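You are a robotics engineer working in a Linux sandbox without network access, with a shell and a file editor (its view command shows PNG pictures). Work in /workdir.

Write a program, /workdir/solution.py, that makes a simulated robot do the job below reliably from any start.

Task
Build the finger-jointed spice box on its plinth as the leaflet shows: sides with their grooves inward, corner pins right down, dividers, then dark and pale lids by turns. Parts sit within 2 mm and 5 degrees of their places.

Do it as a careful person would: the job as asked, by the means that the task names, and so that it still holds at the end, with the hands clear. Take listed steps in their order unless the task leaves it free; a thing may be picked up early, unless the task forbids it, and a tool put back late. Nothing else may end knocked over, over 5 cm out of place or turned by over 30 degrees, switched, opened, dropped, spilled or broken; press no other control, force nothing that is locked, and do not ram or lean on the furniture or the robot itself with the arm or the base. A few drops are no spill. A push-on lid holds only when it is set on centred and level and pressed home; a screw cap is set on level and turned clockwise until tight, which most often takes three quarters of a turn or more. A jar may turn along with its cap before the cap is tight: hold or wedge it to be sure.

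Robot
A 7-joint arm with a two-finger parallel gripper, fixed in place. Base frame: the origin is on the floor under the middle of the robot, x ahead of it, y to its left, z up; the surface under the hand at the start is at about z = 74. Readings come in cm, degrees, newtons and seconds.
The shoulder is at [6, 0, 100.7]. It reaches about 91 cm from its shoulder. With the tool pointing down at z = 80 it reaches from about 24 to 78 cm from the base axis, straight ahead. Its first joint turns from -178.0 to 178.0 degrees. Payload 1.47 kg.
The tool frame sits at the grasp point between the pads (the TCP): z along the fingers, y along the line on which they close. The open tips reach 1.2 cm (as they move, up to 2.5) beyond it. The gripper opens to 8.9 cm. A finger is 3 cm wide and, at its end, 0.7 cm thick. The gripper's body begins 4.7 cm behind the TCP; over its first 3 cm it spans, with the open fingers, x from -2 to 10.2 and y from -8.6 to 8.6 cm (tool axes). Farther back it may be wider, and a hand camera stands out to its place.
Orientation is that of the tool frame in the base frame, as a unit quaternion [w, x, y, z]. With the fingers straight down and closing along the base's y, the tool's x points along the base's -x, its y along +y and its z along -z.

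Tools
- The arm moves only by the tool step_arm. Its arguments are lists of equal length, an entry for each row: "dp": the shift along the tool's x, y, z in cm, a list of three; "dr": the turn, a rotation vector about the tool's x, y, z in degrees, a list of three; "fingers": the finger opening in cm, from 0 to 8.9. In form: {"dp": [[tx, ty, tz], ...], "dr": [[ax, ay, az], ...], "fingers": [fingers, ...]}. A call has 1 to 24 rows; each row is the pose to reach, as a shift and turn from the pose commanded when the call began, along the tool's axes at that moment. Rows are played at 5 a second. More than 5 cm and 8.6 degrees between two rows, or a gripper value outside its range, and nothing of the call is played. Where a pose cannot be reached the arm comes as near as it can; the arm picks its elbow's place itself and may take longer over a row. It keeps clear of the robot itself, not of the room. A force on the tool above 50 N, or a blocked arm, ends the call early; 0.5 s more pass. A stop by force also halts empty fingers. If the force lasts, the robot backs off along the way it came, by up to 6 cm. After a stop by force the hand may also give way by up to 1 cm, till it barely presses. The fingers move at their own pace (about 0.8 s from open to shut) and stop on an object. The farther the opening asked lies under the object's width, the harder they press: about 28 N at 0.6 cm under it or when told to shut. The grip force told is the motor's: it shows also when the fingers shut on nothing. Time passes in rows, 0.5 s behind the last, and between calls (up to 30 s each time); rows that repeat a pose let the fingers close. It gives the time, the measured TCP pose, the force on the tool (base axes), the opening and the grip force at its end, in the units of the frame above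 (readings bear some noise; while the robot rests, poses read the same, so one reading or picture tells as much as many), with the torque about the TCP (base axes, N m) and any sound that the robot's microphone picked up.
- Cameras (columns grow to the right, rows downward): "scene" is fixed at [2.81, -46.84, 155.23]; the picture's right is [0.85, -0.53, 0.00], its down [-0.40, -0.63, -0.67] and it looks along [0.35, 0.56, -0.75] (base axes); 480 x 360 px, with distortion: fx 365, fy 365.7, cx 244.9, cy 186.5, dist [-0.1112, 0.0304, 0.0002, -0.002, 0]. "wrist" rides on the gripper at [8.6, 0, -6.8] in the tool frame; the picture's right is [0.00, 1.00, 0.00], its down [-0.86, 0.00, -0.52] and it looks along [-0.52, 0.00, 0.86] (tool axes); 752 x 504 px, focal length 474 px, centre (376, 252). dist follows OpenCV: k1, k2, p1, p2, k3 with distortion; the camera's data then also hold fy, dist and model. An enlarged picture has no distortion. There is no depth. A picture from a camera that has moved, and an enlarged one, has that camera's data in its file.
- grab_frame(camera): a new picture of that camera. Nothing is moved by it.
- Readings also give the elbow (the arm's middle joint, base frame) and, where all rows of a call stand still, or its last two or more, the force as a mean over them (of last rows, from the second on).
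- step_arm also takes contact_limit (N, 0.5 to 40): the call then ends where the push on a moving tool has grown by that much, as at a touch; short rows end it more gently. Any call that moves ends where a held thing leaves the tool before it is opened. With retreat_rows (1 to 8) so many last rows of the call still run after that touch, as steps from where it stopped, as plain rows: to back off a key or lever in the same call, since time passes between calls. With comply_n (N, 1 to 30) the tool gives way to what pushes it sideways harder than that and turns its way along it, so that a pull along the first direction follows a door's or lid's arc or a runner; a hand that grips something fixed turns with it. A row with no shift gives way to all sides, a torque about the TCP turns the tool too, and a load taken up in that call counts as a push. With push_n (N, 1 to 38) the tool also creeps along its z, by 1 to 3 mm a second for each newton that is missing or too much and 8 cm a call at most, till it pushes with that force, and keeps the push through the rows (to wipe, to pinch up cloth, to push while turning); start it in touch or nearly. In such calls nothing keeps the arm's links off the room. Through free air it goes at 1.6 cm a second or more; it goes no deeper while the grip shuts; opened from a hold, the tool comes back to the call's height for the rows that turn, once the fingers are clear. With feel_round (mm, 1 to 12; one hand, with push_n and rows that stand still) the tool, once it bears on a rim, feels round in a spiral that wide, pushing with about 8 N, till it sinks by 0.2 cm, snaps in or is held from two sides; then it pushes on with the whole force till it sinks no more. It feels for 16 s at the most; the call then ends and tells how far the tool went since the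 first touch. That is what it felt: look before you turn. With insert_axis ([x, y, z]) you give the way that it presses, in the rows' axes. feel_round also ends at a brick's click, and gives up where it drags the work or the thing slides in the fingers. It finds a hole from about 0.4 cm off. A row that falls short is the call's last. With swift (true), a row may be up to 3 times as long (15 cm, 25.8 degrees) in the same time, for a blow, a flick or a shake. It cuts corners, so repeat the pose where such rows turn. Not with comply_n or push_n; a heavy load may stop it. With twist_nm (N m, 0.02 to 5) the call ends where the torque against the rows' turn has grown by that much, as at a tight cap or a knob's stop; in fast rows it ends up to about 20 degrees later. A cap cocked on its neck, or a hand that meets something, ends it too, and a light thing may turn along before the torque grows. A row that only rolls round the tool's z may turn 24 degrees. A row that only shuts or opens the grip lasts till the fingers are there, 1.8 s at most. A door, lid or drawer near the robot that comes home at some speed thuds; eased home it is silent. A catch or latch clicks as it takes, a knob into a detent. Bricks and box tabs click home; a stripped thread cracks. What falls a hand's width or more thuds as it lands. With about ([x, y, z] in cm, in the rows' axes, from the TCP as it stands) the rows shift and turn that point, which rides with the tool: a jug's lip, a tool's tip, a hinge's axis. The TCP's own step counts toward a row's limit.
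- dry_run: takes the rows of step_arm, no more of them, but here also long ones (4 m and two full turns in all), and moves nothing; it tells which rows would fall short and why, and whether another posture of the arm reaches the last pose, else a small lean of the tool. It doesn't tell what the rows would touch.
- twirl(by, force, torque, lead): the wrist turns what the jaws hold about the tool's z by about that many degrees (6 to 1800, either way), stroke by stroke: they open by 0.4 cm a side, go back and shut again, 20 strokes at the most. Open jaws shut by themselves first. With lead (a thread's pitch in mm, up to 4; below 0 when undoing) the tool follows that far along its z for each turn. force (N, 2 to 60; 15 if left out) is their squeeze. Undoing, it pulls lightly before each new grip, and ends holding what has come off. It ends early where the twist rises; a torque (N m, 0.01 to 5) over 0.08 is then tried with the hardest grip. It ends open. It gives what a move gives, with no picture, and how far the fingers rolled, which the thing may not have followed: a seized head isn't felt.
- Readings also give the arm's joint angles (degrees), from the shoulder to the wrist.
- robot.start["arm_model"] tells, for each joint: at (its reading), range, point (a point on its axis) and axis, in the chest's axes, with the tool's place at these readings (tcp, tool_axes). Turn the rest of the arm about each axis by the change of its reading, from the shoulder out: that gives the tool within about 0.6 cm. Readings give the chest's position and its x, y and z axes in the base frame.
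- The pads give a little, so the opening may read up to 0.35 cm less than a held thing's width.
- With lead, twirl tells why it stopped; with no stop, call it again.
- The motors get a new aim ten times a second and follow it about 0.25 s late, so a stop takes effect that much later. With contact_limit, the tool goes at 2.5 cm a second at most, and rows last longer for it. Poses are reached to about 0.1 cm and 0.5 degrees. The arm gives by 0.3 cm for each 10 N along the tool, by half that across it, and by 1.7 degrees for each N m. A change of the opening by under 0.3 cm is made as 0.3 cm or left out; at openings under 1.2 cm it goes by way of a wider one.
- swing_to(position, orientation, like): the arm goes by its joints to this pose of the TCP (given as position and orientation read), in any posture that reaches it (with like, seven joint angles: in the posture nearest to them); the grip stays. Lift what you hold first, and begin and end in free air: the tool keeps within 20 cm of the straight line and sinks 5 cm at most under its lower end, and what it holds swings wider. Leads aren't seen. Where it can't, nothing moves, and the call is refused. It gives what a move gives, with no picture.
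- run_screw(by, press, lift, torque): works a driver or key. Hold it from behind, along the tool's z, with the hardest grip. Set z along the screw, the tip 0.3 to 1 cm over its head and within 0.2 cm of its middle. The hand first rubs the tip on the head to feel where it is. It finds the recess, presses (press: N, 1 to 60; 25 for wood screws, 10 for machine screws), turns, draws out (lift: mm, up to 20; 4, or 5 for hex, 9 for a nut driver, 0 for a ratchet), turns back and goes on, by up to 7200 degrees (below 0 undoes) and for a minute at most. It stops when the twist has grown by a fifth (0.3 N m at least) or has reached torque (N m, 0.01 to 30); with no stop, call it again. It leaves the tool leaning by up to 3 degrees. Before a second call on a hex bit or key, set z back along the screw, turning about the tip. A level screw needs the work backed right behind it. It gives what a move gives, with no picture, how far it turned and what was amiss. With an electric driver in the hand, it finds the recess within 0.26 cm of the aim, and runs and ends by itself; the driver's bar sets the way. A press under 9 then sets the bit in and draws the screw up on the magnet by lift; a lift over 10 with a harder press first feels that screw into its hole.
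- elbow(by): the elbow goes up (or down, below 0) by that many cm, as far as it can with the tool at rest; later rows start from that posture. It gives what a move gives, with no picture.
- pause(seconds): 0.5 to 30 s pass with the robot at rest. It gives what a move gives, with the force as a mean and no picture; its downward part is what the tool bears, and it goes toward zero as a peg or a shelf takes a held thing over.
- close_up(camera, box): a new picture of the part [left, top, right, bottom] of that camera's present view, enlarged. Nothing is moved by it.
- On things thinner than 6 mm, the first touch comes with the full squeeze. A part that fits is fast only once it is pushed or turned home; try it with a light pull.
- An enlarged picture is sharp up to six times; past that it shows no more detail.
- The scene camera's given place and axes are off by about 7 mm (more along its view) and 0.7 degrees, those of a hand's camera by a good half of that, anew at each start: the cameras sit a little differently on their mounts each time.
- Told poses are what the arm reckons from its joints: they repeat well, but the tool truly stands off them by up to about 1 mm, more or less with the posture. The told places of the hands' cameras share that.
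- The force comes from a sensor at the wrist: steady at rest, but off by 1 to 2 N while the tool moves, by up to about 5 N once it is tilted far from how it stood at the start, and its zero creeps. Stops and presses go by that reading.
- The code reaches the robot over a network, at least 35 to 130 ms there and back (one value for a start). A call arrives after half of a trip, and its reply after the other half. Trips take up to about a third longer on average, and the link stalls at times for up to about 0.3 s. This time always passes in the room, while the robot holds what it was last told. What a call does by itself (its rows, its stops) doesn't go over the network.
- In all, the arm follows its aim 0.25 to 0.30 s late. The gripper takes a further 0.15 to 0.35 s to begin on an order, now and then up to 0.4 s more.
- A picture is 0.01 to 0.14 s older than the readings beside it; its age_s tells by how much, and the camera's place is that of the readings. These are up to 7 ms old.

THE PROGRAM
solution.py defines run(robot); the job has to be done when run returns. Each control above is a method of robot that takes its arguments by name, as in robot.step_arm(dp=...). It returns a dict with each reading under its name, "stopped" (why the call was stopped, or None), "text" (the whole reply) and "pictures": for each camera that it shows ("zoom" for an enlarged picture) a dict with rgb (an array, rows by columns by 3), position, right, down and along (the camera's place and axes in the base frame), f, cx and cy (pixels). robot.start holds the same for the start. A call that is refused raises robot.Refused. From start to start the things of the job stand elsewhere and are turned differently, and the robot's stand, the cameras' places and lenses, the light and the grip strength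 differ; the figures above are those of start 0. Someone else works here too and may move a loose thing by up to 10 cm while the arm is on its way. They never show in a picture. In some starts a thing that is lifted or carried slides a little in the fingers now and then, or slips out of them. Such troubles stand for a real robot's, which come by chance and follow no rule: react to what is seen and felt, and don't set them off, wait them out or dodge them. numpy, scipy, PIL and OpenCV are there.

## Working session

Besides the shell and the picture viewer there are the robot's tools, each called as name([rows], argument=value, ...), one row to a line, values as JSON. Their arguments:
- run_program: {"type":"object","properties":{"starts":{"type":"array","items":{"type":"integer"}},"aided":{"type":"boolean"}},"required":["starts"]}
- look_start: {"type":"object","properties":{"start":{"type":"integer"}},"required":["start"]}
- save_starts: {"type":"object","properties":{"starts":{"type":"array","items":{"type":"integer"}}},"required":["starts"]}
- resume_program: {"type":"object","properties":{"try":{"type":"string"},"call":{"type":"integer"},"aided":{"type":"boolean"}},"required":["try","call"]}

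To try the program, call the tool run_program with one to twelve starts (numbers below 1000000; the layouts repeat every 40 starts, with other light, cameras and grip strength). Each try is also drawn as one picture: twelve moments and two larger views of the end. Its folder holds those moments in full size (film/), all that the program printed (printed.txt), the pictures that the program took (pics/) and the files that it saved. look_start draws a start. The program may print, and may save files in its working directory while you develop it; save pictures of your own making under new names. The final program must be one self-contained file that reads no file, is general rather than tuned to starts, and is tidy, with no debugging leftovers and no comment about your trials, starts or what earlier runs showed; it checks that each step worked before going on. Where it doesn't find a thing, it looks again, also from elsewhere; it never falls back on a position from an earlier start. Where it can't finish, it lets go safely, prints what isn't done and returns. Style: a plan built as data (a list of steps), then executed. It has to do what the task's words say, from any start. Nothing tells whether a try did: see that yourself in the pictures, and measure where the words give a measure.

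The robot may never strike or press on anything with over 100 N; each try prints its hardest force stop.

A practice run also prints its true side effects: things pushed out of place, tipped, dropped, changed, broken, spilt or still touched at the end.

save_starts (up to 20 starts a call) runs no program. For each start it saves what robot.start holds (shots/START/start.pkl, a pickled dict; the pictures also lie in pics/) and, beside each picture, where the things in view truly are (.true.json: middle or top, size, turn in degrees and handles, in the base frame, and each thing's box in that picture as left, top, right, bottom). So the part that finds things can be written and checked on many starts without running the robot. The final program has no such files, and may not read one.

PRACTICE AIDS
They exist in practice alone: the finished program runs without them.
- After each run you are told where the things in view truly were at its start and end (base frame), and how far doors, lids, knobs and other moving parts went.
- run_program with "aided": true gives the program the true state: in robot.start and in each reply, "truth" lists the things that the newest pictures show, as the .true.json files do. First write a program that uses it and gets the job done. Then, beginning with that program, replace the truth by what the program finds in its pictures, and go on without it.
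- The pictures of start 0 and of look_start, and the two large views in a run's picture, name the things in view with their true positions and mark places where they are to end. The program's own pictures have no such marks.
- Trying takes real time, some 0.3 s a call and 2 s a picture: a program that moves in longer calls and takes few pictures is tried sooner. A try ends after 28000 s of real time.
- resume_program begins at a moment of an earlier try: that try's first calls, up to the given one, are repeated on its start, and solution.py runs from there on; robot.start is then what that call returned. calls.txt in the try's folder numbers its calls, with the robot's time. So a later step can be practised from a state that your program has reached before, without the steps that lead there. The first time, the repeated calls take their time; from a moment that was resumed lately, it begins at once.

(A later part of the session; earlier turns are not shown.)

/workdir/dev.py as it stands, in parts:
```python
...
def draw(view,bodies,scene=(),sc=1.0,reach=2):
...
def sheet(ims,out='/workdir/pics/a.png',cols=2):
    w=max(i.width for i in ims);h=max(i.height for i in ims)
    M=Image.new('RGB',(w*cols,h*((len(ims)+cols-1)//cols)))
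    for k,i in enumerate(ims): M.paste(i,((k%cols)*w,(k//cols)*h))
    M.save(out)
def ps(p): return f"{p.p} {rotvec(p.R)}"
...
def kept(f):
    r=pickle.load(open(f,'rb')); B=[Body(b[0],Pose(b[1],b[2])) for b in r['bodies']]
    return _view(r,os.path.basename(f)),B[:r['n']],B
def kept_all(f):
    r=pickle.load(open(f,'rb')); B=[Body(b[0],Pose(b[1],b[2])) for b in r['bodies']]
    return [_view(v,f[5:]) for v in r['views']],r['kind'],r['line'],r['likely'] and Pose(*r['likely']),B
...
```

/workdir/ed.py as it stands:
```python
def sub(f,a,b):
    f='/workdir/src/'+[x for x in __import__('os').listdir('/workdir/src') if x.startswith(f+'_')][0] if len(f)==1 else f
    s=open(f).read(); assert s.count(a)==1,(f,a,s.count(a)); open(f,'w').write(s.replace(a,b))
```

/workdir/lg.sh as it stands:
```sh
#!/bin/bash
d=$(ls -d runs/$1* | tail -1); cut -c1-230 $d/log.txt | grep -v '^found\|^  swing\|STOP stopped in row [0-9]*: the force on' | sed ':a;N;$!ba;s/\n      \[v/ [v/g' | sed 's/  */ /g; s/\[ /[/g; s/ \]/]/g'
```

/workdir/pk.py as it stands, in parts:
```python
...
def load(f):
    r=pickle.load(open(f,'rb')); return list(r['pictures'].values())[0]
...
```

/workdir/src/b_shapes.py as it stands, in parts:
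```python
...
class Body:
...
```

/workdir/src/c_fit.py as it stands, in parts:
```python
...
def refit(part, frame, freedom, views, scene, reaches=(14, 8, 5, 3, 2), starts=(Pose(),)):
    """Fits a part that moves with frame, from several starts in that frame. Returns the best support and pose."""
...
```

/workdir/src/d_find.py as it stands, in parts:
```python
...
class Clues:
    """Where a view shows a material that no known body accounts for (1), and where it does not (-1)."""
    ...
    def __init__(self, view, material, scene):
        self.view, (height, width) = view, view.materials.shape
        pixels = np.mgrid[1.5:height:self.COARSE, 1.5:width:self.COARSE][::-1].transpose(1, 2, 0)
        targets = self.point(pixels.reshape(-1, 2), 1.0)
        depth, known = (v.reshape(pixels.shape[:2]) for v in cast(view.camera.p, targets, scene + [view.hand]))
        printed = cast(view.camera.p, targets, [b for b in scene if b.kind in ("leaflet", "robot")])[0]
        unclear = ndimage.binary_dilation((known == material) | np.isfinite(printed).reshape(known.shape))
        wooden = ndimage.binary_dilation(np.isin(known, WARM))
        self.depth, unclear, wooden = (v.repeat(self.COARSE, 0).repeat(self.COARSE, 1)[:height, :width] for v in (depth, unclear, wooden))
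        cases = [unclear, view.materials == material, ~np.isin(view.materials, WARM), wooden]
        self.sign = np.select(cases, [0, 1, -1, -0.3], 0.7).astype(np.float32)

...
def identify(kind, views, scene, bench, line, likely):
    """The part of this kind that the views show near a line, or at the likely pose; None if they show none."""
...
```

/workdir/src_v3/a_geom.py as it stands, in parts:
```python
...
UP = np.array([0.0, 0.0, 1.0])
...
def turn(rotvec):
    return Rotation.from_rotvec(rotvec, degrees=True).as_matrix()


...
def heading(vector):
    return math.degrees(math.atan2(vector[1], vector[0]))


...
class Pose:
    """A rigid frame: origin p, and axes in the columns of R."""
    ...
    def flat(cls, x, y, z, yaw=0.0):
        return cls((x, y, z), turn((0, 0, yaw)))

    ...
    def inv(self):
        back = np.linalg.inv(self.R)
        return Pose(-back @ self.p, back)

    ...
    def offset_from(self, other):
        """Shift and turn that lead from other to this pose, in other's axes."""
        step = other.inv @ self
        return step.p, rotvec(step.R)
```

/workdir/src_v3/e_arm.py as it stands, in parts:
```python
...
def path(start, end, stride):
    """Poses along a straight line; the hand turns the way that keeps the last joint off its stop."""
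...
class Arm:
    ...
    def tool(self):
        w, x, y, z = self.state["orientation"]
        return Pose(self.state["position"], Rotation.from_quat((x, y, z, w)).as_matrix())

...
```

```bash
cd /workdir && ./lg.sh 035_start69 | cut -c1-170 | awk '/near long side/{f=1} f' | grep -v 'identify\|examine\| level ' | head -120; ./lg.sh 035_start69 | grep -c examine
```

```text
== near long side 121.7
 (state 1)
choice 0.8 True [10.13 64.26 74.32] [0. 0. 141.1] grasp [-0. -0. 6.22] [180. -0. 0.] 1.4 goal [0. 5.9 0.] [0. -0. 180.]
 sight 0.99 [0.06 0. 0.01] [0.06 -0.07 -0.05] [v012]
 sight 0.97 [0.02 -0.02 0.04] [0.03 -0.19 -0.09] [v013]
 gripped 1.41 28.5 [0.7 0.4 0.1] [v014]
 lined up [0. 0. 0.] [0. 0. 0.]
 STOP stopped in row 6: the held thing left th [0.3 -0.2 0.] 0.0
TROUBLE stopped in row 6: the held thing left the tool; the commanded pose is now the measured one
DROPPED long side [10.1 64.31 91.72] in box frame [33.07 -0.86 15.53]
== near long side 141.7
 (state 2)
 inspect [0. -0.02]1.0 [v016]
choice 100.4 True [9.56 63.73 76.43] [37. 104.8 104.8] grasp [0. 0. 6.22] [0. 180. 0.] 1.4 goal [0. 5.9 0.] [0. -0. 180.]
 shove 13.644 [22.45 57.18 78.92] [-59.9 -169.7 0.] [-6.62 5.34 0.]
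 behind [-0.02 0.03 -0.03] [0. 0.3 0.3]
 shoved [-6.63 5.33 -0.01] [0.3 -0.4 0.1]
== near long side 249.9
 (state 3)
 inspect [0. -0.02]1.0 [v018]
choice 100.4 True [3.3 68.72 76.41] [37. 104.8 104.8] grasp [0. 0. 6.22] [0. 180. 0.] 1.4 goal [0. 5.9 0.] [0. -0. 180.]
 shove 12.017 [16.19 62.17 78.91] [60. 169.7 0.] [-4.28 3.46 0.]
 behind [0.03 -0.04 -0.01] [0. 0. -0.1]
 shoved [-4.3 3.39 -0.07] [0.3 -0.1 0.3]
== near long side 349.6
 (state 4)
 UNWIND [109.2, 72.2, 40.0, 41.7, 79.5, -80.8, -78.3]
 inspect [-0.01 -0.03]1.0 [v020]
choice 43.8 False [-0.63 71.9 76.41] [28.6 104.6 99.2] grasp [2.25 2.56 3.] [84.9 35.2 35.2] 6.0 goal [15.79 52.4 86.48] [-104.6 37.2 105.]
 sight 0.96 [0.03 -0.05 0.01] [-0.07 0.01 -0.01] [v021]
 sight 0.94 [-0. -0. 0.] [-0.12 -0.02 0.05] [v022]
 gripped 6.0 28.0 [0. 0. 0.2] [v023]
 put down 0 0.017 [-0.3 0. 0.6] 6.0
== near long side 453.4
 (state 5)
 inspect [-0.01 -0.02]1.0 [v026]
choice 27.3 False [16.61 53.52 86.46] [-104.5 44.3 109.3] grasp [1.68 -0. -1.41] [-0. 60. 0.] 1.4 goal [11.12 56.17 86.5] [30.4 86.4 -30.6]
 sight 0.58 [-0.03 0.04 -0.14] [-0.15 0.05 -0.07] [v027]
 sight 0.68 [-0.05 0.05 -0.19] [-0.09 0.21 -0.03] [v028]
 gripped 1.41 28.0 [0.3 0. 0.] [v029]
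 put down 0 0.07 [0. 0. 0.4] 1.41
== near long side 597.6
 (state 6)
 inspect [-0. -0.03]1.0 [v031]
choice 9.1 True [11.15 56.11 86.46] [30.5 86.2 -30.5] grasp [-0.61 0. 6.62] [173.9 -0. 46.6] 1.4 goal [0. 5.9 0.] [0. -0. 180.]
 sight 0.68 [0.06 -0. -0.07] [-0.09 -0.04 -0.04] [v032]
 sight 0.71 [0.03 0.04 -0.23] [0.24 0.15 0.08] [v033]
 gripped 1.41 28.1 [0.1 -0.1 0.] [v034]
 lined up [0. 0. 0.] [0. 0. 0.]
 hold 0.3 0.37 [-0. -0.02 -0.01] [0. 0.01 0.04]
 box [-0.04 0.01] -0.046 [v035]
 hold 0.33 0.39 [-0. -0. -0.01] [-0. 0.02 0.01]
 box [-0. 0.01] -0.052 [v036]
 hold 0.31 0.35 [0. 0. 0.01] [0. -0.01 -0.03]
 box [-0.04 0.01] -0.001 [v037]
 hold 0.33 0.36 [-0. -0. -0.01] [-0. 0.02 0.03]
 box [-0.01 0.04] -0.013 [v038]
 hold 0.32 0.38 [-0. -0. -0.01] [-0. 0.01 0.01]
 box [-0. 0.05] -0.044 [v039]
 hold 0.32 0.35 [0. 0. 0.01] [0. -0.01 -0.05]
 box [-0.02 0.04] -0.002 [v040]
 hold 0.32 0.34 [-0. -0. -0.01] [-0. 0.02 0.04]
 box [-0.01 -0.01] -0.045 [v041]
 hold 0.34 0.41 [-0. -0. -0.02] [-0. 0.04 0.01]
 box [-0. 0.01] -0.049 [v042]
 hold 0.33 0.35 [0. 0.01 0.01] [0. -0.01 -0.05]
 box [-0.02 0.01] -0.019 [v043]
TROUBLE the side met something on its way down
== near long side 708.4
 (state 7)
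 put down 0 1.416 [-0.1 0.4 0.5] 1.41
 put down 0.1 1.476 [1. 1.1 -1.9] 1.41
 put down -0.1 1.406 [0. 0.2 0.3] 1.41
 put down 0.2 1.636 [0.9 0.9 -1.3] 1.41
 put down -0.2 2.006 [-0.8 -1.1 -1.1] 1.41
 put down 0.3 1.826 [1.4 1.8 -1.7] 1.41
 put down -0.3 2.156 [0. -0.7 -1.] 1.41
 put down 0.4 2.406 [0.9 1.4 -1.5] 1.41
 put down -0.4 2.656 [-0.6 -1.1 -1.2] 1.41
 put down 0.55 2.766 [0.1 0.2 0.5] 1.41
 put down -0.55 2.756 [0.1 0.2 0.2] 1.41
 UNWIND [96.2, 61.8, 53.8, 25.8, 127.9, -87.5, -159.0]
 UNWIND [98.4, 44.7, 23.8, 34.1, 162.5, -94.3, -175.5]
 inspect [0.01 -0.02]1.0 [v053] [v054] [v055] [v056] [v057] [v058] [v059] [v060] [v061] [v062] [v063] [v064]
 UNWIND [109.6, 73.4, 39.4, 35.7, 79.8, -62.9, -92.2]
 UNWIND [105.4, 72.7, 22.8, 30.8, 97.7, -50.6, -100.5]
 UNWIND [108.0, 65.4, 23.8, 46.6, 91.6, -46.2, -92.5]
TROUBLE no long side is to be seen
== near long side 1983.1
 (state 8) [v093] [v094] [v095] [v096] [v097] [v098] [v099] [v100] [v101] [v102] [v103]
 UNWIND [110.1, 75.4, 42.9, 32.2, 77.0, -63.7, -94.5]
 UNWIND [105.9, 74.7, 25.2, 27.3, 96.1, -52.3, -101.8]
 UNWIND [108.3, 71.0, 31.5, 37.1, 87.6, -50.8, -97.8]
TROUBLE no long side is to be seen
== near long side 2778.1
 (state 9) [v132] [v133] [v134] [v135] [v136] [v137] [v138] [v139] [v140] [v141]
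choice 2.0 True [6.66 67.79 74.29] [-0. 0. 141.] grasp [-0.21 0. 6.45] [179.3 -0. 15.7] 1.4 goal [0. 5.9 0.] [0. -0. 180.]
 sight 0.2 [-0.17 0.17 0.02] [-0.01 0.03 -0.14] [v142]
 sight 0.17 [-0.04 -0. 0.01] [0.01 0.01 0.96] [v143]
TROUBLE the long side is not where it was seen
== near long side 2866.2
 (state 10)
 UNWIND [98.8, 65.9, 46.7, 35.3, 104.1, -91.1, -85.2]
 inspect [0.02 -0.05]1.0 [v153] [v154] [v155] [v156] [v157] [v158] [v159] [v160] [v161] [v162] [v163] [v164]
 UNWIND [107.7, 65.7, 30.1, 50.6, 84.6, -59.8, -82.7]
choice 42.4 False [6.41 68.06 76.44] [-37. -104.8 104.8] grasp [-8.3 -2.6 3.] [29.6 110.4 110.4] 6.0 goal [11.24 64.08 86.44] [30.5 86.2 -30.5]
 UNWIND [81.8, 70.4, 57.8, 28.4, 119.6, -92.8, -84.5]
 sight 0.62 [0.02 0.03 0.02] [-0.01 0.04 0.01] [v186]
 sight 0.74 [-0.03 0.02 0.02] [-0.15 -0.03 -0.04] [v187]
 gripped 6.0 28.0 [0.4 0.8 0.1] [v188]
 put down 0 1.505 [0.6 0.9 -0.1] 6.0
 put down 0.1 1.495 [0.5 0.6 0.7] 6.0
 put down -0.1 1.515 [0.4 0.7 0.4] 6.0
 put down 0.2 1.505 [0.3 0.6 0.6] 6.0
 put down -0.2 1.495 [0.4 0.5 0.3] 6.0
 put down 0.3 1.505 [0.5 0.6 0.2] 6.0
 put down -0.3 1.485 [0.6 0.8 0.5] 6.0
 put down 0.4 1.495 [0.2 0.7 0.4] 6.0
 put down -0.4 0.115 [0.2 0.8 0.3] 6.0
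== near long side 3914.2
86
```

```bash
cd /workdir && export OMP_NUM_THREADS=1 && cat > t51.py <<'EOF'
from dev import *
import sys
ims=[]
for a in sys.argv[1:]:
    run,n=a.split(':')
    f=glob.glob(f'runs/{run}/v{int(n):03d}_*')[0]
    if 'examine' in f:
        V,kind,line,likely,B=kept_all(f)
        for v in V: ims.append(draw(v,[b for b in B if b.kind!='leaflet' and len(b.shape.edges)],B,0.85))
    else:
        v,b,B=kept(f); ims.append(draw(v,b,B,0.85))
sheet(ims)
EOF
python3 t51.py 035_start69:27 035_start69:28 035_start69:32 035_start69:33 035_start69:34 035_start69:36
```

```text
(no output)
```

View /workdir/pics/a.png

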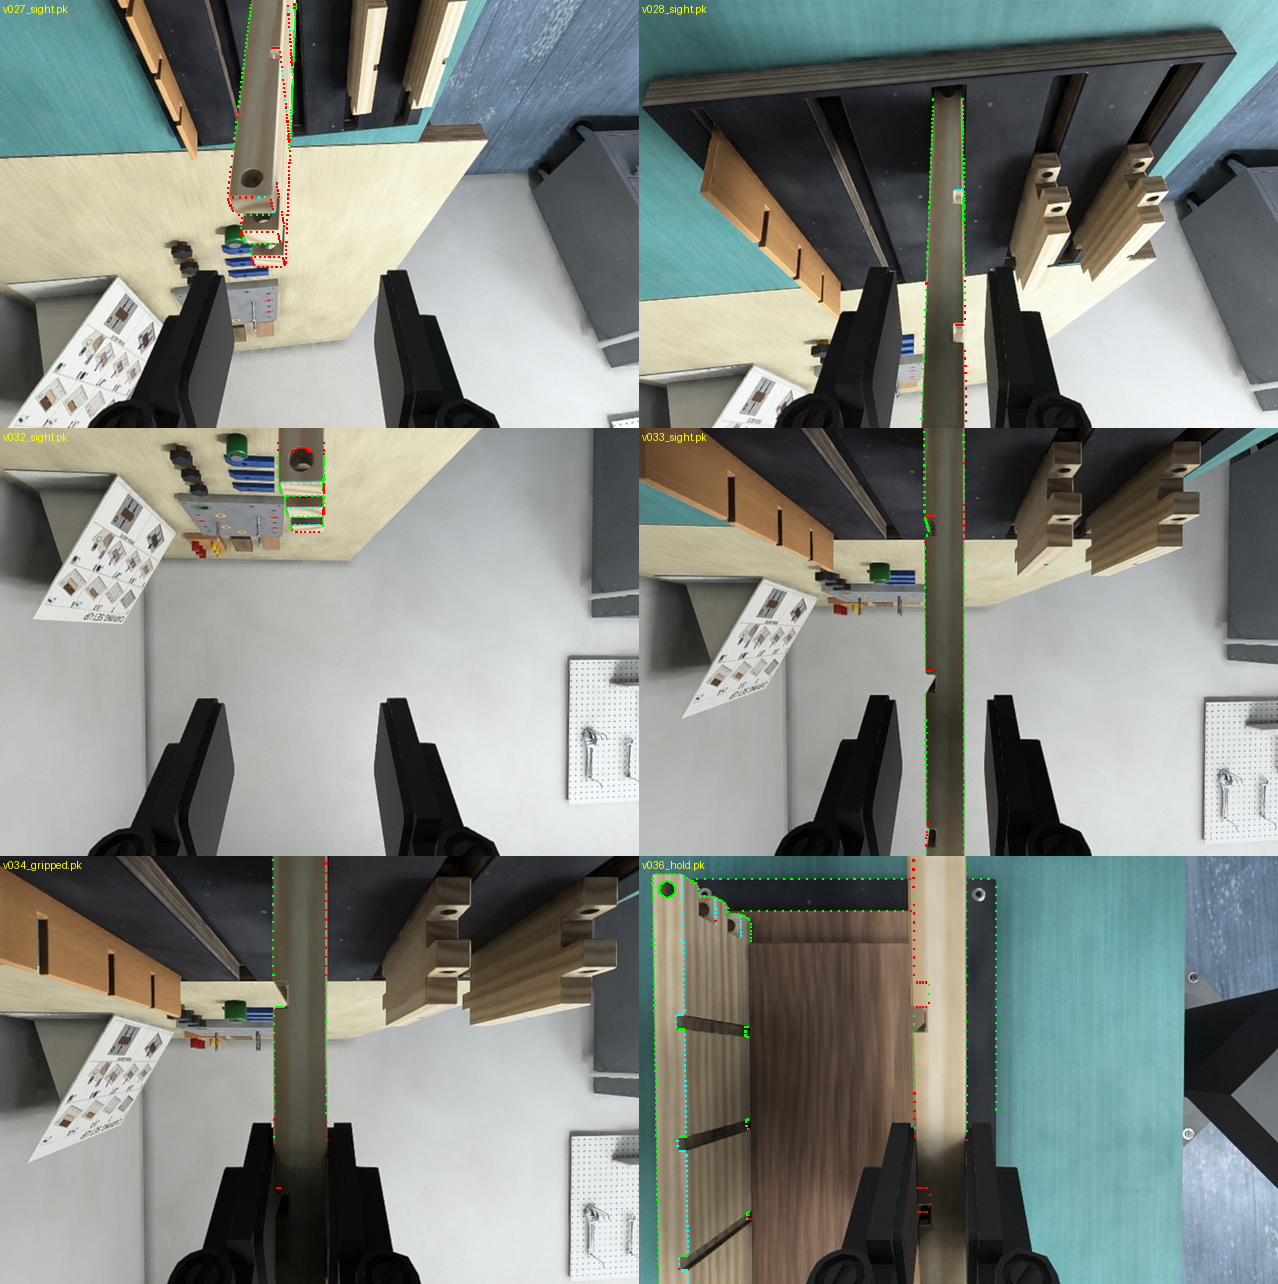

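```bash
cd /workdir && export OMP_NUM_THREADS=1 && cat > t52.py <<'EOF'
from dev import *
for run,ns in (('035_start72',(38,39,40)),('035_start72',(22,23))):
  for n in ns:
    f=glob.glob(f'runs/{run}/v{n:03d}_*')[0]
    v,b,B=kept(f); part=b[0]
    pads = Pose.flat(*v.tool((0, 0, 1.5)), heading(v.tool.R[:, 1]) - 90)
    out=[]
    for st in [Pose(R=turn((0,a,0))) for a in (-2,-1,0,1,2)]:
        s,p=refit(part,pads,(0.2,0.1,0.2,0.5,2,0.3),[v],B,(6,3,2,2),[st])
        d=p.offset_from(part.pose); print(f,round(s,2),d[0],d[1])
EOF
python3 t52.py; python3 t51.py 035_start72:37 035_start72:38 035_start72:40 035_start72:41
grep -h -A1 ledge runs/03[45]*/log.txt | grep -v '^--' | grep 'ledge\|slid' | awk '{$1=$1};1' | paste - - | sort -k2 -n | awk 'NR%4==0' | cut -c1-150
```

```text
runs/035_start72/v038_hold.pk 0.89 [ 0.029 -0.01  -0.12 ] [-0.303  0.231 -0.139]
runs/035_start72/v038_hold.pk 0.88 [ 0.037 -0.009 -0.129] [-0.307  0.134 -0.15 ]
runs/035_start72/v038_hold.pk 0.9 [ 0.051 -0.006 -0.149] [-0.299  0.015 -0.17 ]
runs/035_start72/v038_hold.pk 0.9 [ 0.063 -0.006 -0.161] [-0.296 -0.127 -0.173]
runs/035_start72/v038_hold.pk 0.89 [ 0.072 -0.005 -0.17 ] [-0.294 -0.234 -0.18 ]
runs/035_start72/v039_hold.pk 0.92 [ 0.021 -0.012 -0.068] [-0.274  0.043 -0.102]
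runs/035_start72/v039_hold.pk 0.92 [ 0.032 -0.011 -0.082] [-0.28  -0.068 -0.11 ]
runs/035_start72/v039_hold.pk 0.92 [ 0.049 -0.009 -0.113] [-0.283 -0.184 -0.126]
runs/035_start72/v039_hold.pk 0.92 [ 0.068 -0.007 -0.145] [-0.284 -0.304 -0.141]
runs/035_start72/v039_hold.pk 0.91 [ 0.079 -0.006 -0.161] [-0.283 -0.41  -0.15 ]
runs/035_start72/v040_hold.pk 0.95 [ 0.059 -0.004 -0.132] [-0.228 -0.22  -0.159]
runs/035_start72/v040_hold.pk 0.95 [ 0.067 -0.004 -0.141] [-0.227 -0.317 -0.16 ]
runs/035_start72/v040_hold.pk 0.95 [ 0.075 -0.004 -0.148] [-0.226 -0.403 -0.161]
runs/035_start72/v040_hold.pk 0.94 [ 0.084 -0.003 -0.16 ] [-0.223 -0.498 -0.164]
runs/035_start72/v040_hold.pk 0.95 [ 0.092 -0.002 -0.168] [-0.22  -0.601 -0.169]
runs/035_start72/v022_hold.pk 0.87 [0.003 0.016 0.003] [ 0.168 -0.049  0.001]
runs/035_start72/v022_hold.pk 0.87 [0.003 0.017 0.002] [ 0.176 -0.055  0.001]
runs/035_start72/v022_hold.pk 0.89 [0.001 0.016 0.001] [ 0.164 -0.012  0.005]
runs/035_start72/v022_hold.pk 0.88 [0.001 0.016 0.   ] [ 0.17  -0.011  0.003]
runs/035_start72/v022_hold.pk 0.89 [-0.001  0.016 -0.001] [0.165 0.014 0.004]
runs/035_start72/v023_hold.pk 0.9 [0.001 0.009 0.001] [ 0.083 -0.018  0.011]
runs/035_start72/v023_hold.pk 0.9 [-0.001  0.01   0.   ] [0.095 0.015 0.009]
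runs/035_start72/v023_hold.pk 0.91 [-0.002  0.01  -0.   ] [0.1   0.023 0.009]
runs/035_start72/v023_hold.pk 0.9 [-0.003  0.011 -0.001] [0.103 0.037 0.009]
runs/035_start72/v023_hold.pk 0.91 [-0.003  0.01  -0.001] [0.102 0.045 0.008]
slid [ 0. -0.1 -0.4] [0.05 0.03 0.06]	ledge -0.008 [-0.3 -0.7 0.9] aim-tool [-0.01 -0.01 -0.04]
slid [ 0.1 -0.1 -0.3] [-0.03 0.05 0.16]	ledge 0.065 [ 0.1 0. -0.2] aim-tool [-0.01 0.03 -0.02]
slid [ 0.2 -0.2 0.1] [-0. 0.06 0.09]	ledge -0.009 [ 0.3 -0.3 0.2] aim-tool [-0.03 -0.03 -0.04]
slid [ 0.3 -0.7 0.9] [-0.03 -0.02 0.1 ]	ledge 0.001 [ 0.5 -0.1 0.1] aim-tool [ 0.01 -0.03 -0.02]
slid [ 0.5 -0.1 -0.5] [-0.03 -0. 0.08]	ledge -0.022 [ 0.2 0.7 -0.2] aim-tool [-0.07 -0.03 -0.03]
slid [ 0.6 -0.8 0.2] [0.03 0.02 0.06]	ledge -0.01 [ 0.4 0.2 -0.2] aim-tool [-0.04 -0.05 -0.02]
slid [ 1.2 -0.1 -0.3] [ 0.04 -0.01 0.11]	ledge -0.001 [0.1 0.1 0.1] aim-tool [-0.01 -0.05 -0.04]
slid [-0.1 0. -0.5] [-0.03 0.01 0.07]	ledge 0.043 [0.2 0.1 0.4] aim-tool [ 0.06 -0. -0.02]
slid [-0.2 -0.1 0.2] [-0.01 -0.01 0.08]	ledge 0.017 [0.1 0.2 0.1] aim-tool [ 0.03 0. -0.02]
slid [-0.3 -0.6 0.4] [0.03 0.03 0.02]	ledge -0.029 [-0.3 0. 0.6] aim-tool [-0.05 -0.07 -0.03]
slid [-0.3 0.3 0.1] [0.01 0.05 0.05]	ledge 0.001 [ 0.2 -0.1 0.5] aim-tool [ 0.01 -0.03 -0.03]
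slid [-0.6 -1. 0.3] [-0.07 0.02 -0.01]	ledge -0.008 [-0.2 -0.4 0.1] aim-tool [-0.01 0.01 -0.01]
slid [-0.7 -0.6 -0.5] [0.03 0.06 0.13]	ledge -0.004 [-0.2 -0.7 0.3] aim-tool [-0.03 -0.03 -0.04]
slid [-0.9 -0.2 2.5] [ 0.03 -0.02 0.16]	ledge -0.004 [ 0. -0.8 0.3] aim-tool [-0.07 0.03 -0.04]
slid [0.2 0.8 0.2] [-0.02 -0.03 0.06]	ledge -0.007 [0.4 0.2 0.1] aim-tool [ 0. -0.01 -0.01]
ledge 0.016 [-0.1 0. 0. ] aim-tool [-0. 0. -0.02]	slid [-0.2 0. -0.7] [-0.04 0. 0.09]
```

View /workdir/pics/a.png

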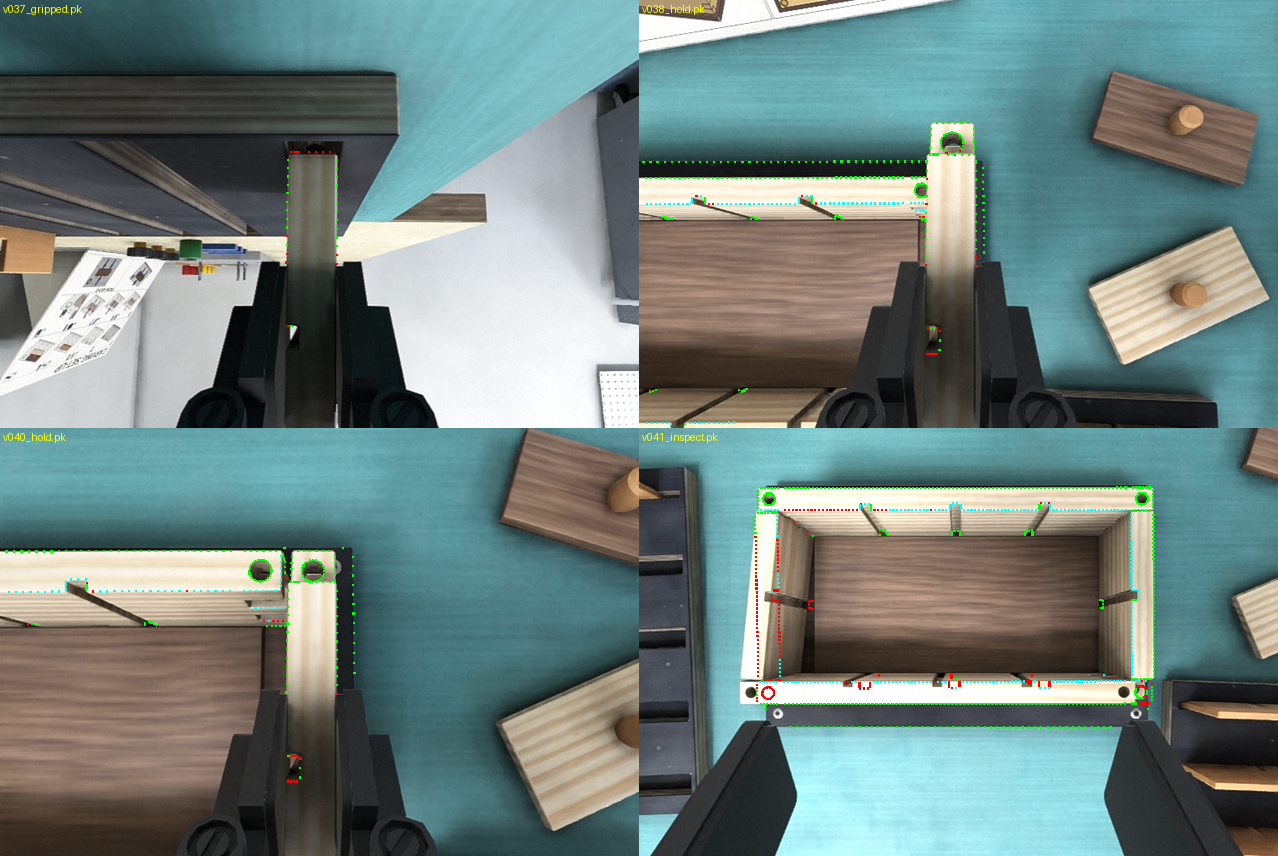

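```bash
cd /workdir && export OMP_NUM_THREADS=1 && cat > t52.py <<'EOF'
from dev import *
import time
for run,ns in (('035_start69',(34,35,36,37)),):
  for n in ns:
    f=glob.glob(f'runs/{run}/v{n:03d}_*')[0]
    v,b,B=kept(f); part=b[0]
    pads = Pose(v.tool((0,0,1.5)), part.pose.R)
    out=[]; t=time.time()
    for x in np.arange(-1.2,1.3,0.3):
      for z in (-0.6,0,0.6):
        for a in (-8,-4,0,4,8):
          s,p=refit(part,pads,(0.2,0.05,0.2,0.1,2,0.1),[v],B,(8,4,2),[Pose((x,0,z),turn((0,a,0)))])
          d=(p@part.pose.inv@pads).offset_from(pads); out.append((round(s,2),str(d[0].round(2)),str(d[1].round(1))))
    print(f,(time.time()-t)/len(out)); print(*sorted(out)[::-1][:5],sep='\n')
EOF
python3 t52.py; grep -n -B3 -A12 "v034" runs/035_start69/log.txt | cut -c1-200 | head -50
```

```text
runs/035_start69/v034_gripped.pk 0.046805145122386795
(np.float64(0.85), '[ 0.01 -0.01 -0.15]', '[ 0.  -2.9 -0. ]')
(np.float64(0.85), '[ 0.   -0.01 -0.13]', '[ 0.  -2.7 -0. ]')
(np.float64(0.84), '[-0.04 -0.02  0.22]', '[0.  0.4 0. ]')
(np.float64(0.84), '[-0.04 -0.02  0.21]', '[0.  0.4 0. ]')
(np.float64(0.83), '[-0.04 -0.02  0.15]', '[ 0.  -1.2 -0.1]')
runs/035_start69/v035_hold.pk 0.035119779021651656
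(np.float64(0.89), '[-0.58 -0.   -0.43]', '[-0.  -6.2  0.1]')
(np.float64(0.87), '[-0.59 -0.   -0.4 ]', '[ 0.  -4.7  0.1]')
(np.float64(0.85), '[-0.58 -0.   -0.36]', '[-0.  -5.8  0.1]')
(np.float64(0.85), '[-0.57 -0.   -0.36]', '[-0.  -5.8  0.1]')
(np.float64(0.84), '[-0.57 -0.   -0.39]', '[-0.  -6.6  0.1]')
runs/035_start69/v036_hold.pk 0.034945555086489076
(np.float64(0.84), '[-0.6  -0.   -0.39]', '[ 0.  -4.4  0.1]')
(np.float64(0.83), '[-0.6  -0.   -0.47]', '[-0.  -6.5  0.1]')
(np.float64(0.83), '[-0.58 -0.   -0.36]', '[-0.  -5.7  0.1]')
(np.float64(0.83), '[-0.57  0.   -0.37]', '[-0.  -6.5  0. ]')
(np.float64(0.81), '[-0.57 -0.   -0.38]', '[-0.  -6.5  0.1]')
runs/035_start69/v037_hold.pk 0.034480409268979675
(np.float64(0.87), '[-0.56  0.   -0.42]', '[-0.  -9.6  0.1]')
(np.float64(0.86), '[-0.55  0.   -0.44]', '[ -0.  -10.    0.1]')
(np.float64(0.81), '[-0.54 -0.   -0.36]', '[-0.  -9.4  0.1]')
(np.float64(0.8), '[-0.57  0.   -0.28]', '[ 0.  -4.9  0.1]')
(np.float64(0.77), '[-0.53  0.   -0.35]', '[-0.  -9.4  0.1]')
174-  sight 0.71 [ 0.03  0.04 -0.23] [0.24 0.15 0.08]
175-      [v033]
176-  gripped 1.41 28.1 [ 0.1 -0.1  0. ]
177:      [v034]
178-  lined up [0. 0. 0.] [0. 0. 0.]
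179-  hold 0.3 0.37 [-0.   -0.02 -0.01] [0.   0.01 0.04]
180-  box [-0.04  0.01] -0.046
181-      [v035]
182-  hold 0.33 0.39 [-0.   -0.   -0.01] [-0.    0.02  0.01]
183-  box [-0.    0.01] -0.052
184-      [v036]
185-  hold 0.31 0.35 [0.   0.   0.01] [ 0.   -0.01 -0.03]
186-  box [-0.04  0.01] -0.001
187-      [v037]
188-  STOP stopped in row 4: the force on the tool  [ 0.5 -0.1  0.2] 1.41
189-  hold 0.33 0.36 [-0.   -0.   -0.01] [-0.    0.02  0.03]
```

```bash
cd /workdir && ./lg.sh 035_start69 | cut -c1-170 | awk '/near long side 708/{f=1} f' | sed -n 14,50p; ./lg.sh 035_start69 | cut -c1-170 | awk '/near long side 2778/{f=1} f' | grep -B2 -A12 'v141' | head -40;  export OMP_NUM_THREADS=1; python3 t51.py 035_start69:44 035_start69:143
```

```text
 examine long side [10.53 64.85 78.12] [v044]
 identify [(0.14, 0.18), (0.17, 0.21), (0.16, 0.17), (0.23, 0.26), (0.5, 0.23)]
 examine long side [-12.26 77.11 73.89] [v045]
 identify [(0.02, -1.38), (0.03, -1.37), (0.06, -1.38), (0.03, -1.37), (0.41, 0.04)]
 examine long side [38.55 44.2 73.89] [v046]
 identify [(0.39, -2.17), (0.42, -2.17), (0.35, -2.17), (0.46, -2.17), (0.46, 0.01)]
 examine long side [10.53 64.85 78.12] [v047]
 identify [(0.19, 0.26), (0.18, 0.24), (0.16, 0.3), (0.16, 0.19), (0.5, 0.26)]
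 UNWIND [96.2, 61.8, 53.8, 25.8, 127.9, -87.5, -159.0]
 UNWIND [98.4, 44.7, 23.8, 34.1, 162.5, -94.3, -175.5]
 examine long side [-13.18 52.56 73.89] [v048]
 identify [(0.23, -1.58), (0.08, 0.43), (0.06, -1.59), (0.09, 0.41), (0.47, -0.03)]
 examine long side [-6.62 42.37 73.89] [v049]
 identify [(0.11, -0.03), (0.1, -2.15), (0.14, -2.17), (0.13, -2.15), (0.55, -0.04)]
 examine long side [10.53 64.85 78.12] [v050]
 identify [(0.15, 0.19), (0.29, 0.26), (0.16, -1.89), (0.2, 0.19), (0.49, 0.25)]
 examine long side [-13.52 70.56 73.89] [v051]
 identify [(0.04, -1.38), (0.03, -1.38), (0.06, -1.4), (0.05, -1.38), (0.38, 0.07)]
 examine long side [-2.63 42.64 73.89] [v052]
 identify [(0.27, -2.19), (0.29, -2.19), (0.28, -2.18), (0.33, -2.17), (0.4, -0.05)]
 inspect [0.01 -0.02]1.0 [v053] [v054] [v055] [v056] [v057] [v058] [v059] [v060] [v061] [v062] [v063] [v064]
 examine long side [-1.71 41.17 73.89] [v065]
 identify [(0.2, -2.17), (0.15, -2.19), (0.13, -2.2), (0.2, -2.2)]
 UNWIND [109.6, 73.4, 39.4, 35.7, 79.8, -62.9, -92.2]
 examine long side [-6.97 84.46 73.89] [v066]
 identify [(0.03, -1.37), (0.01, -1.37), (0.03, -1.38), (0.03, -1.37)] [v067]
 examine long side [29.93 2.84 73.89] [v068]
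 identify [(0.18, -2.16), (0.17, -0.19), (0.17, -0.21), (0.22, -0.19)]
 examine long side [23.79 14.59 73.89] [v069]
 identify [(0.64, -0.16), (0.15, -2.27), (0.02, -2.17), (0.18, -0.21)] [v070]
 examine long side [62.68 48.13 73.89] [v071]
 identify [(0.3, -2.14), (0.17, -2.15), (0.24, -2.15), (0.27, -2.16)] [v072]
 examine long side [20.54 17.91 73.89] [v073]
 identify [(0.11, -0.08), (0.09, -0.1), (0.09, -2.18), (0.07, -0.23)]
 examine long side [19.95 14.48 73.89] [v074]
 identify [(0.08, -2.2), (0.11, -2.26), (0.1, -2.19), (0.04, -0.22)] [v075]
 examine long side [-8.58 47.64 73.89] [v076]
== near long side 2778.1
 (state 9) [v132] [v133] [v134] [v135] [v136] [v137] [v138] [v139] [v140] [v141]
choice 2.0 True [6.66 67.79 74.29] [-0. 0. 141.] grasp [-0.21 0. 6.45] [179.3 -0. 15.7] 1.4 goal [0. 5.9 0.] [0. -0. 180.]
 sight 0.2 [-0.17 0.17 0.02] [-0.01 0.03 -0.14] [v142]
 sight 0.17 [-0.04 -0. 0.01] [0.01 0.01 0.96] [v143]
TROUBLE the long side is not where it was seen
== near long side 2866.2
 (state 10)
 examine long side [6.66 67.79 75.29] [v144]
 identify [(0.37, 0.72), (0.4, 0.73), (0.41, 0.73), (0.38, 0.73), (0.26, 0.03)]
 examine long side [-12.33 76.77 73.89] [v145]
 identify [(0.02, -1.4), (0.03, -1.38), (0.04, -1.37), (0.02, -1.37), (0.22, 0.0)]
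 examine long side [-3.12 43.78 73.89] [v146]
 identify [(0.21, -2.18), (0.16, -2.19), (0.18, -2.2), (0.23, -2.18), (0.4, -0.09)]
```

View /workdir/pics/a.png

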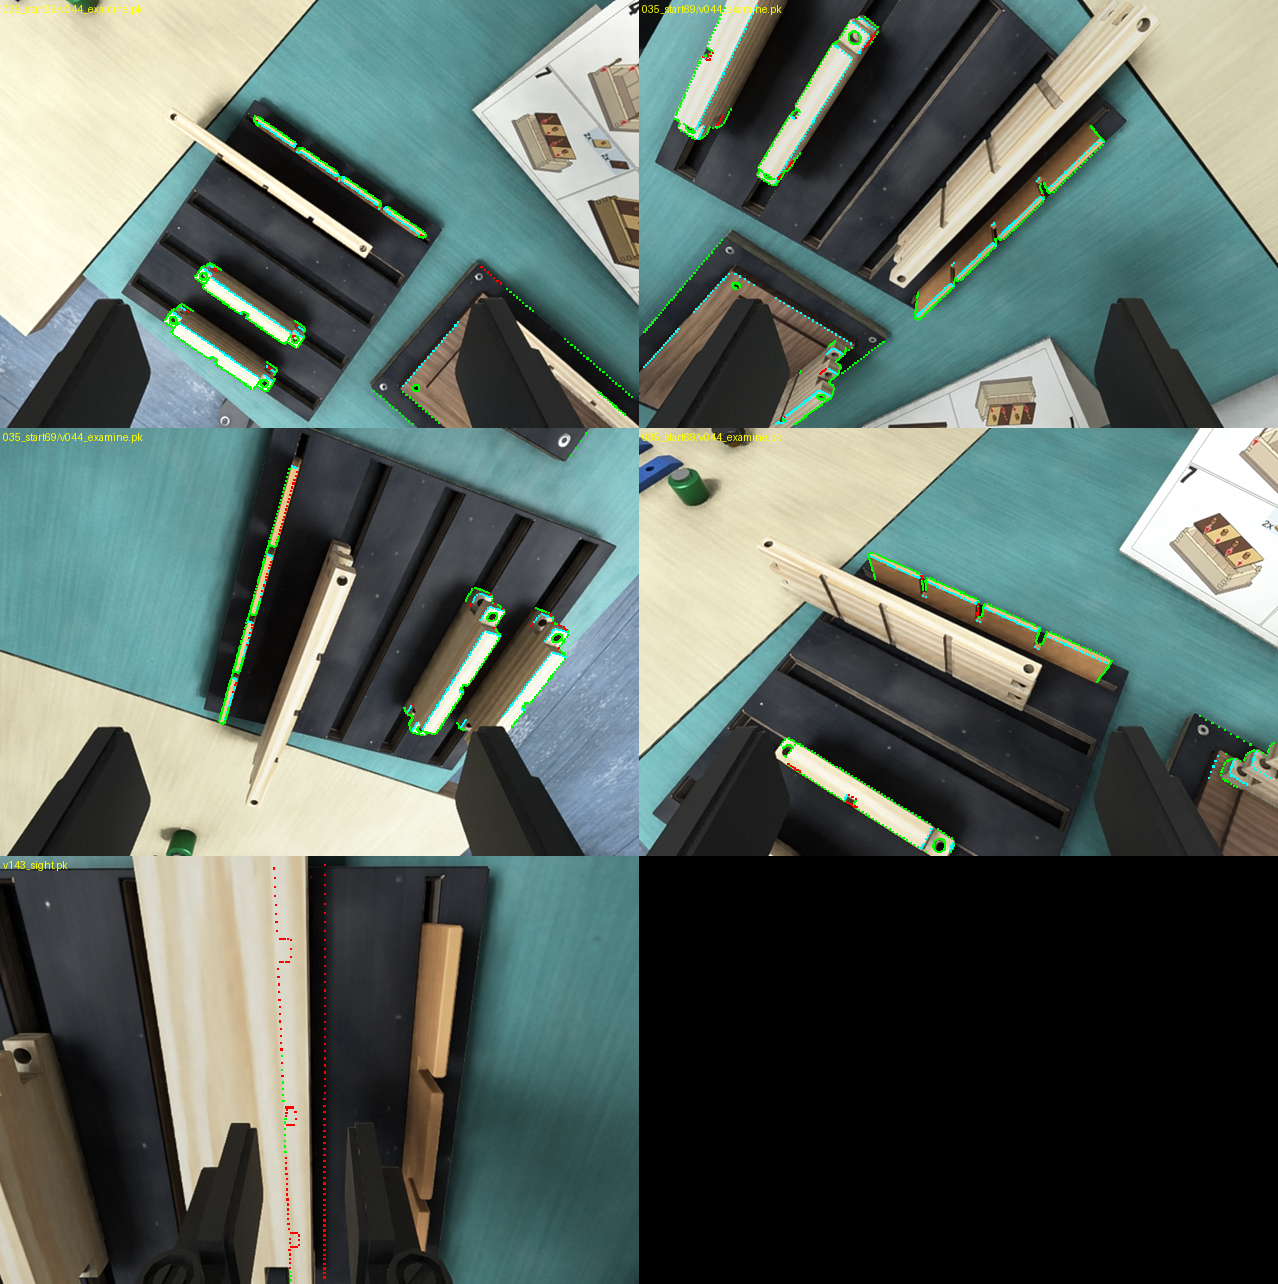

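```bash
cd /workdir && export OMP_NUM_THREADS=1 && cp -r src src_v4 && cat ed.py && cat > t53.py <<'EOF'
from dev import *
import time,sys
ims=[]
for a in sys.argv[1:]:
    run,n=a.split(':')
    f=glob.glob(f'runs/{run}*/v{int(n):03d}_*')[0]
    V,kind,line,likely,B=kept_all(f); bench=pickle.load(open(f,'rb'))['bench']
    t=time.time(); p=identify(kind,V,B,Body("bench",Pose(bench*UP)),line,likely)
    print(f,kind,round(time.time()-t),'s',p and ps(p.pose),flush=True)
    for v in V[:3:2]: ims.append(draw(v,[p] if p else [],B,0.55))
sheet(ims,cols=4)
EOF
python3 - <<'EOF'
from ed import sub
sub('d','''        unclear = ndimage.binary_dilation((known == material) | np.isfinite(printed).reshape(known.shape))
''','''        unclear = (known == material) | np.isfinite(printed).reshape(known.shape)
        broad = ndimage.distance_transform_edt((view.materials == material)[1::self.COARSE, 1::self.COARSE] | np.isfinite(depth)) > self.BROAD
        if broad.any():
            unclear |= ndimage.distance_transform_edt(~broad) < self.BROAD
        unclear = ndimage.binary_dilation(unclear)
''')
EOF
python3 - <<'EOF'
import sys; sys.path.insert(0,'/workdir')
from dev import *
Clues.BROAD=99
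ims=[]
for f in ['runs/035_start69/v044_examine.pk','runs/035_start69/v144_examine.pk']:
    V,kind,line,likely,B=kept_all(f)
    for v in V:
        pal=np.array([(0,160,160),(20,20,20),(120,70,40),(255,255,180),(255,140,0),(200,200,0),(0,0,255)],np.uint8)
        ims.append(Image.fromarray(np.hstack([v.rgb,pal[v.materials]])).resize((752,252)))
sheet(ims)
EOF
```

```text
def sub(f,a,b):
    f='/workdir/src/'+[x for x in __import__('os').listdir('/workdir/src') if x.startswith(f+'_')][0] if len(f)==1 else f
    s=open(f).read(); assert s.count(a)==1,(f,a,s.count(a)); open(f,'w').write(s.replace(a,b))
```

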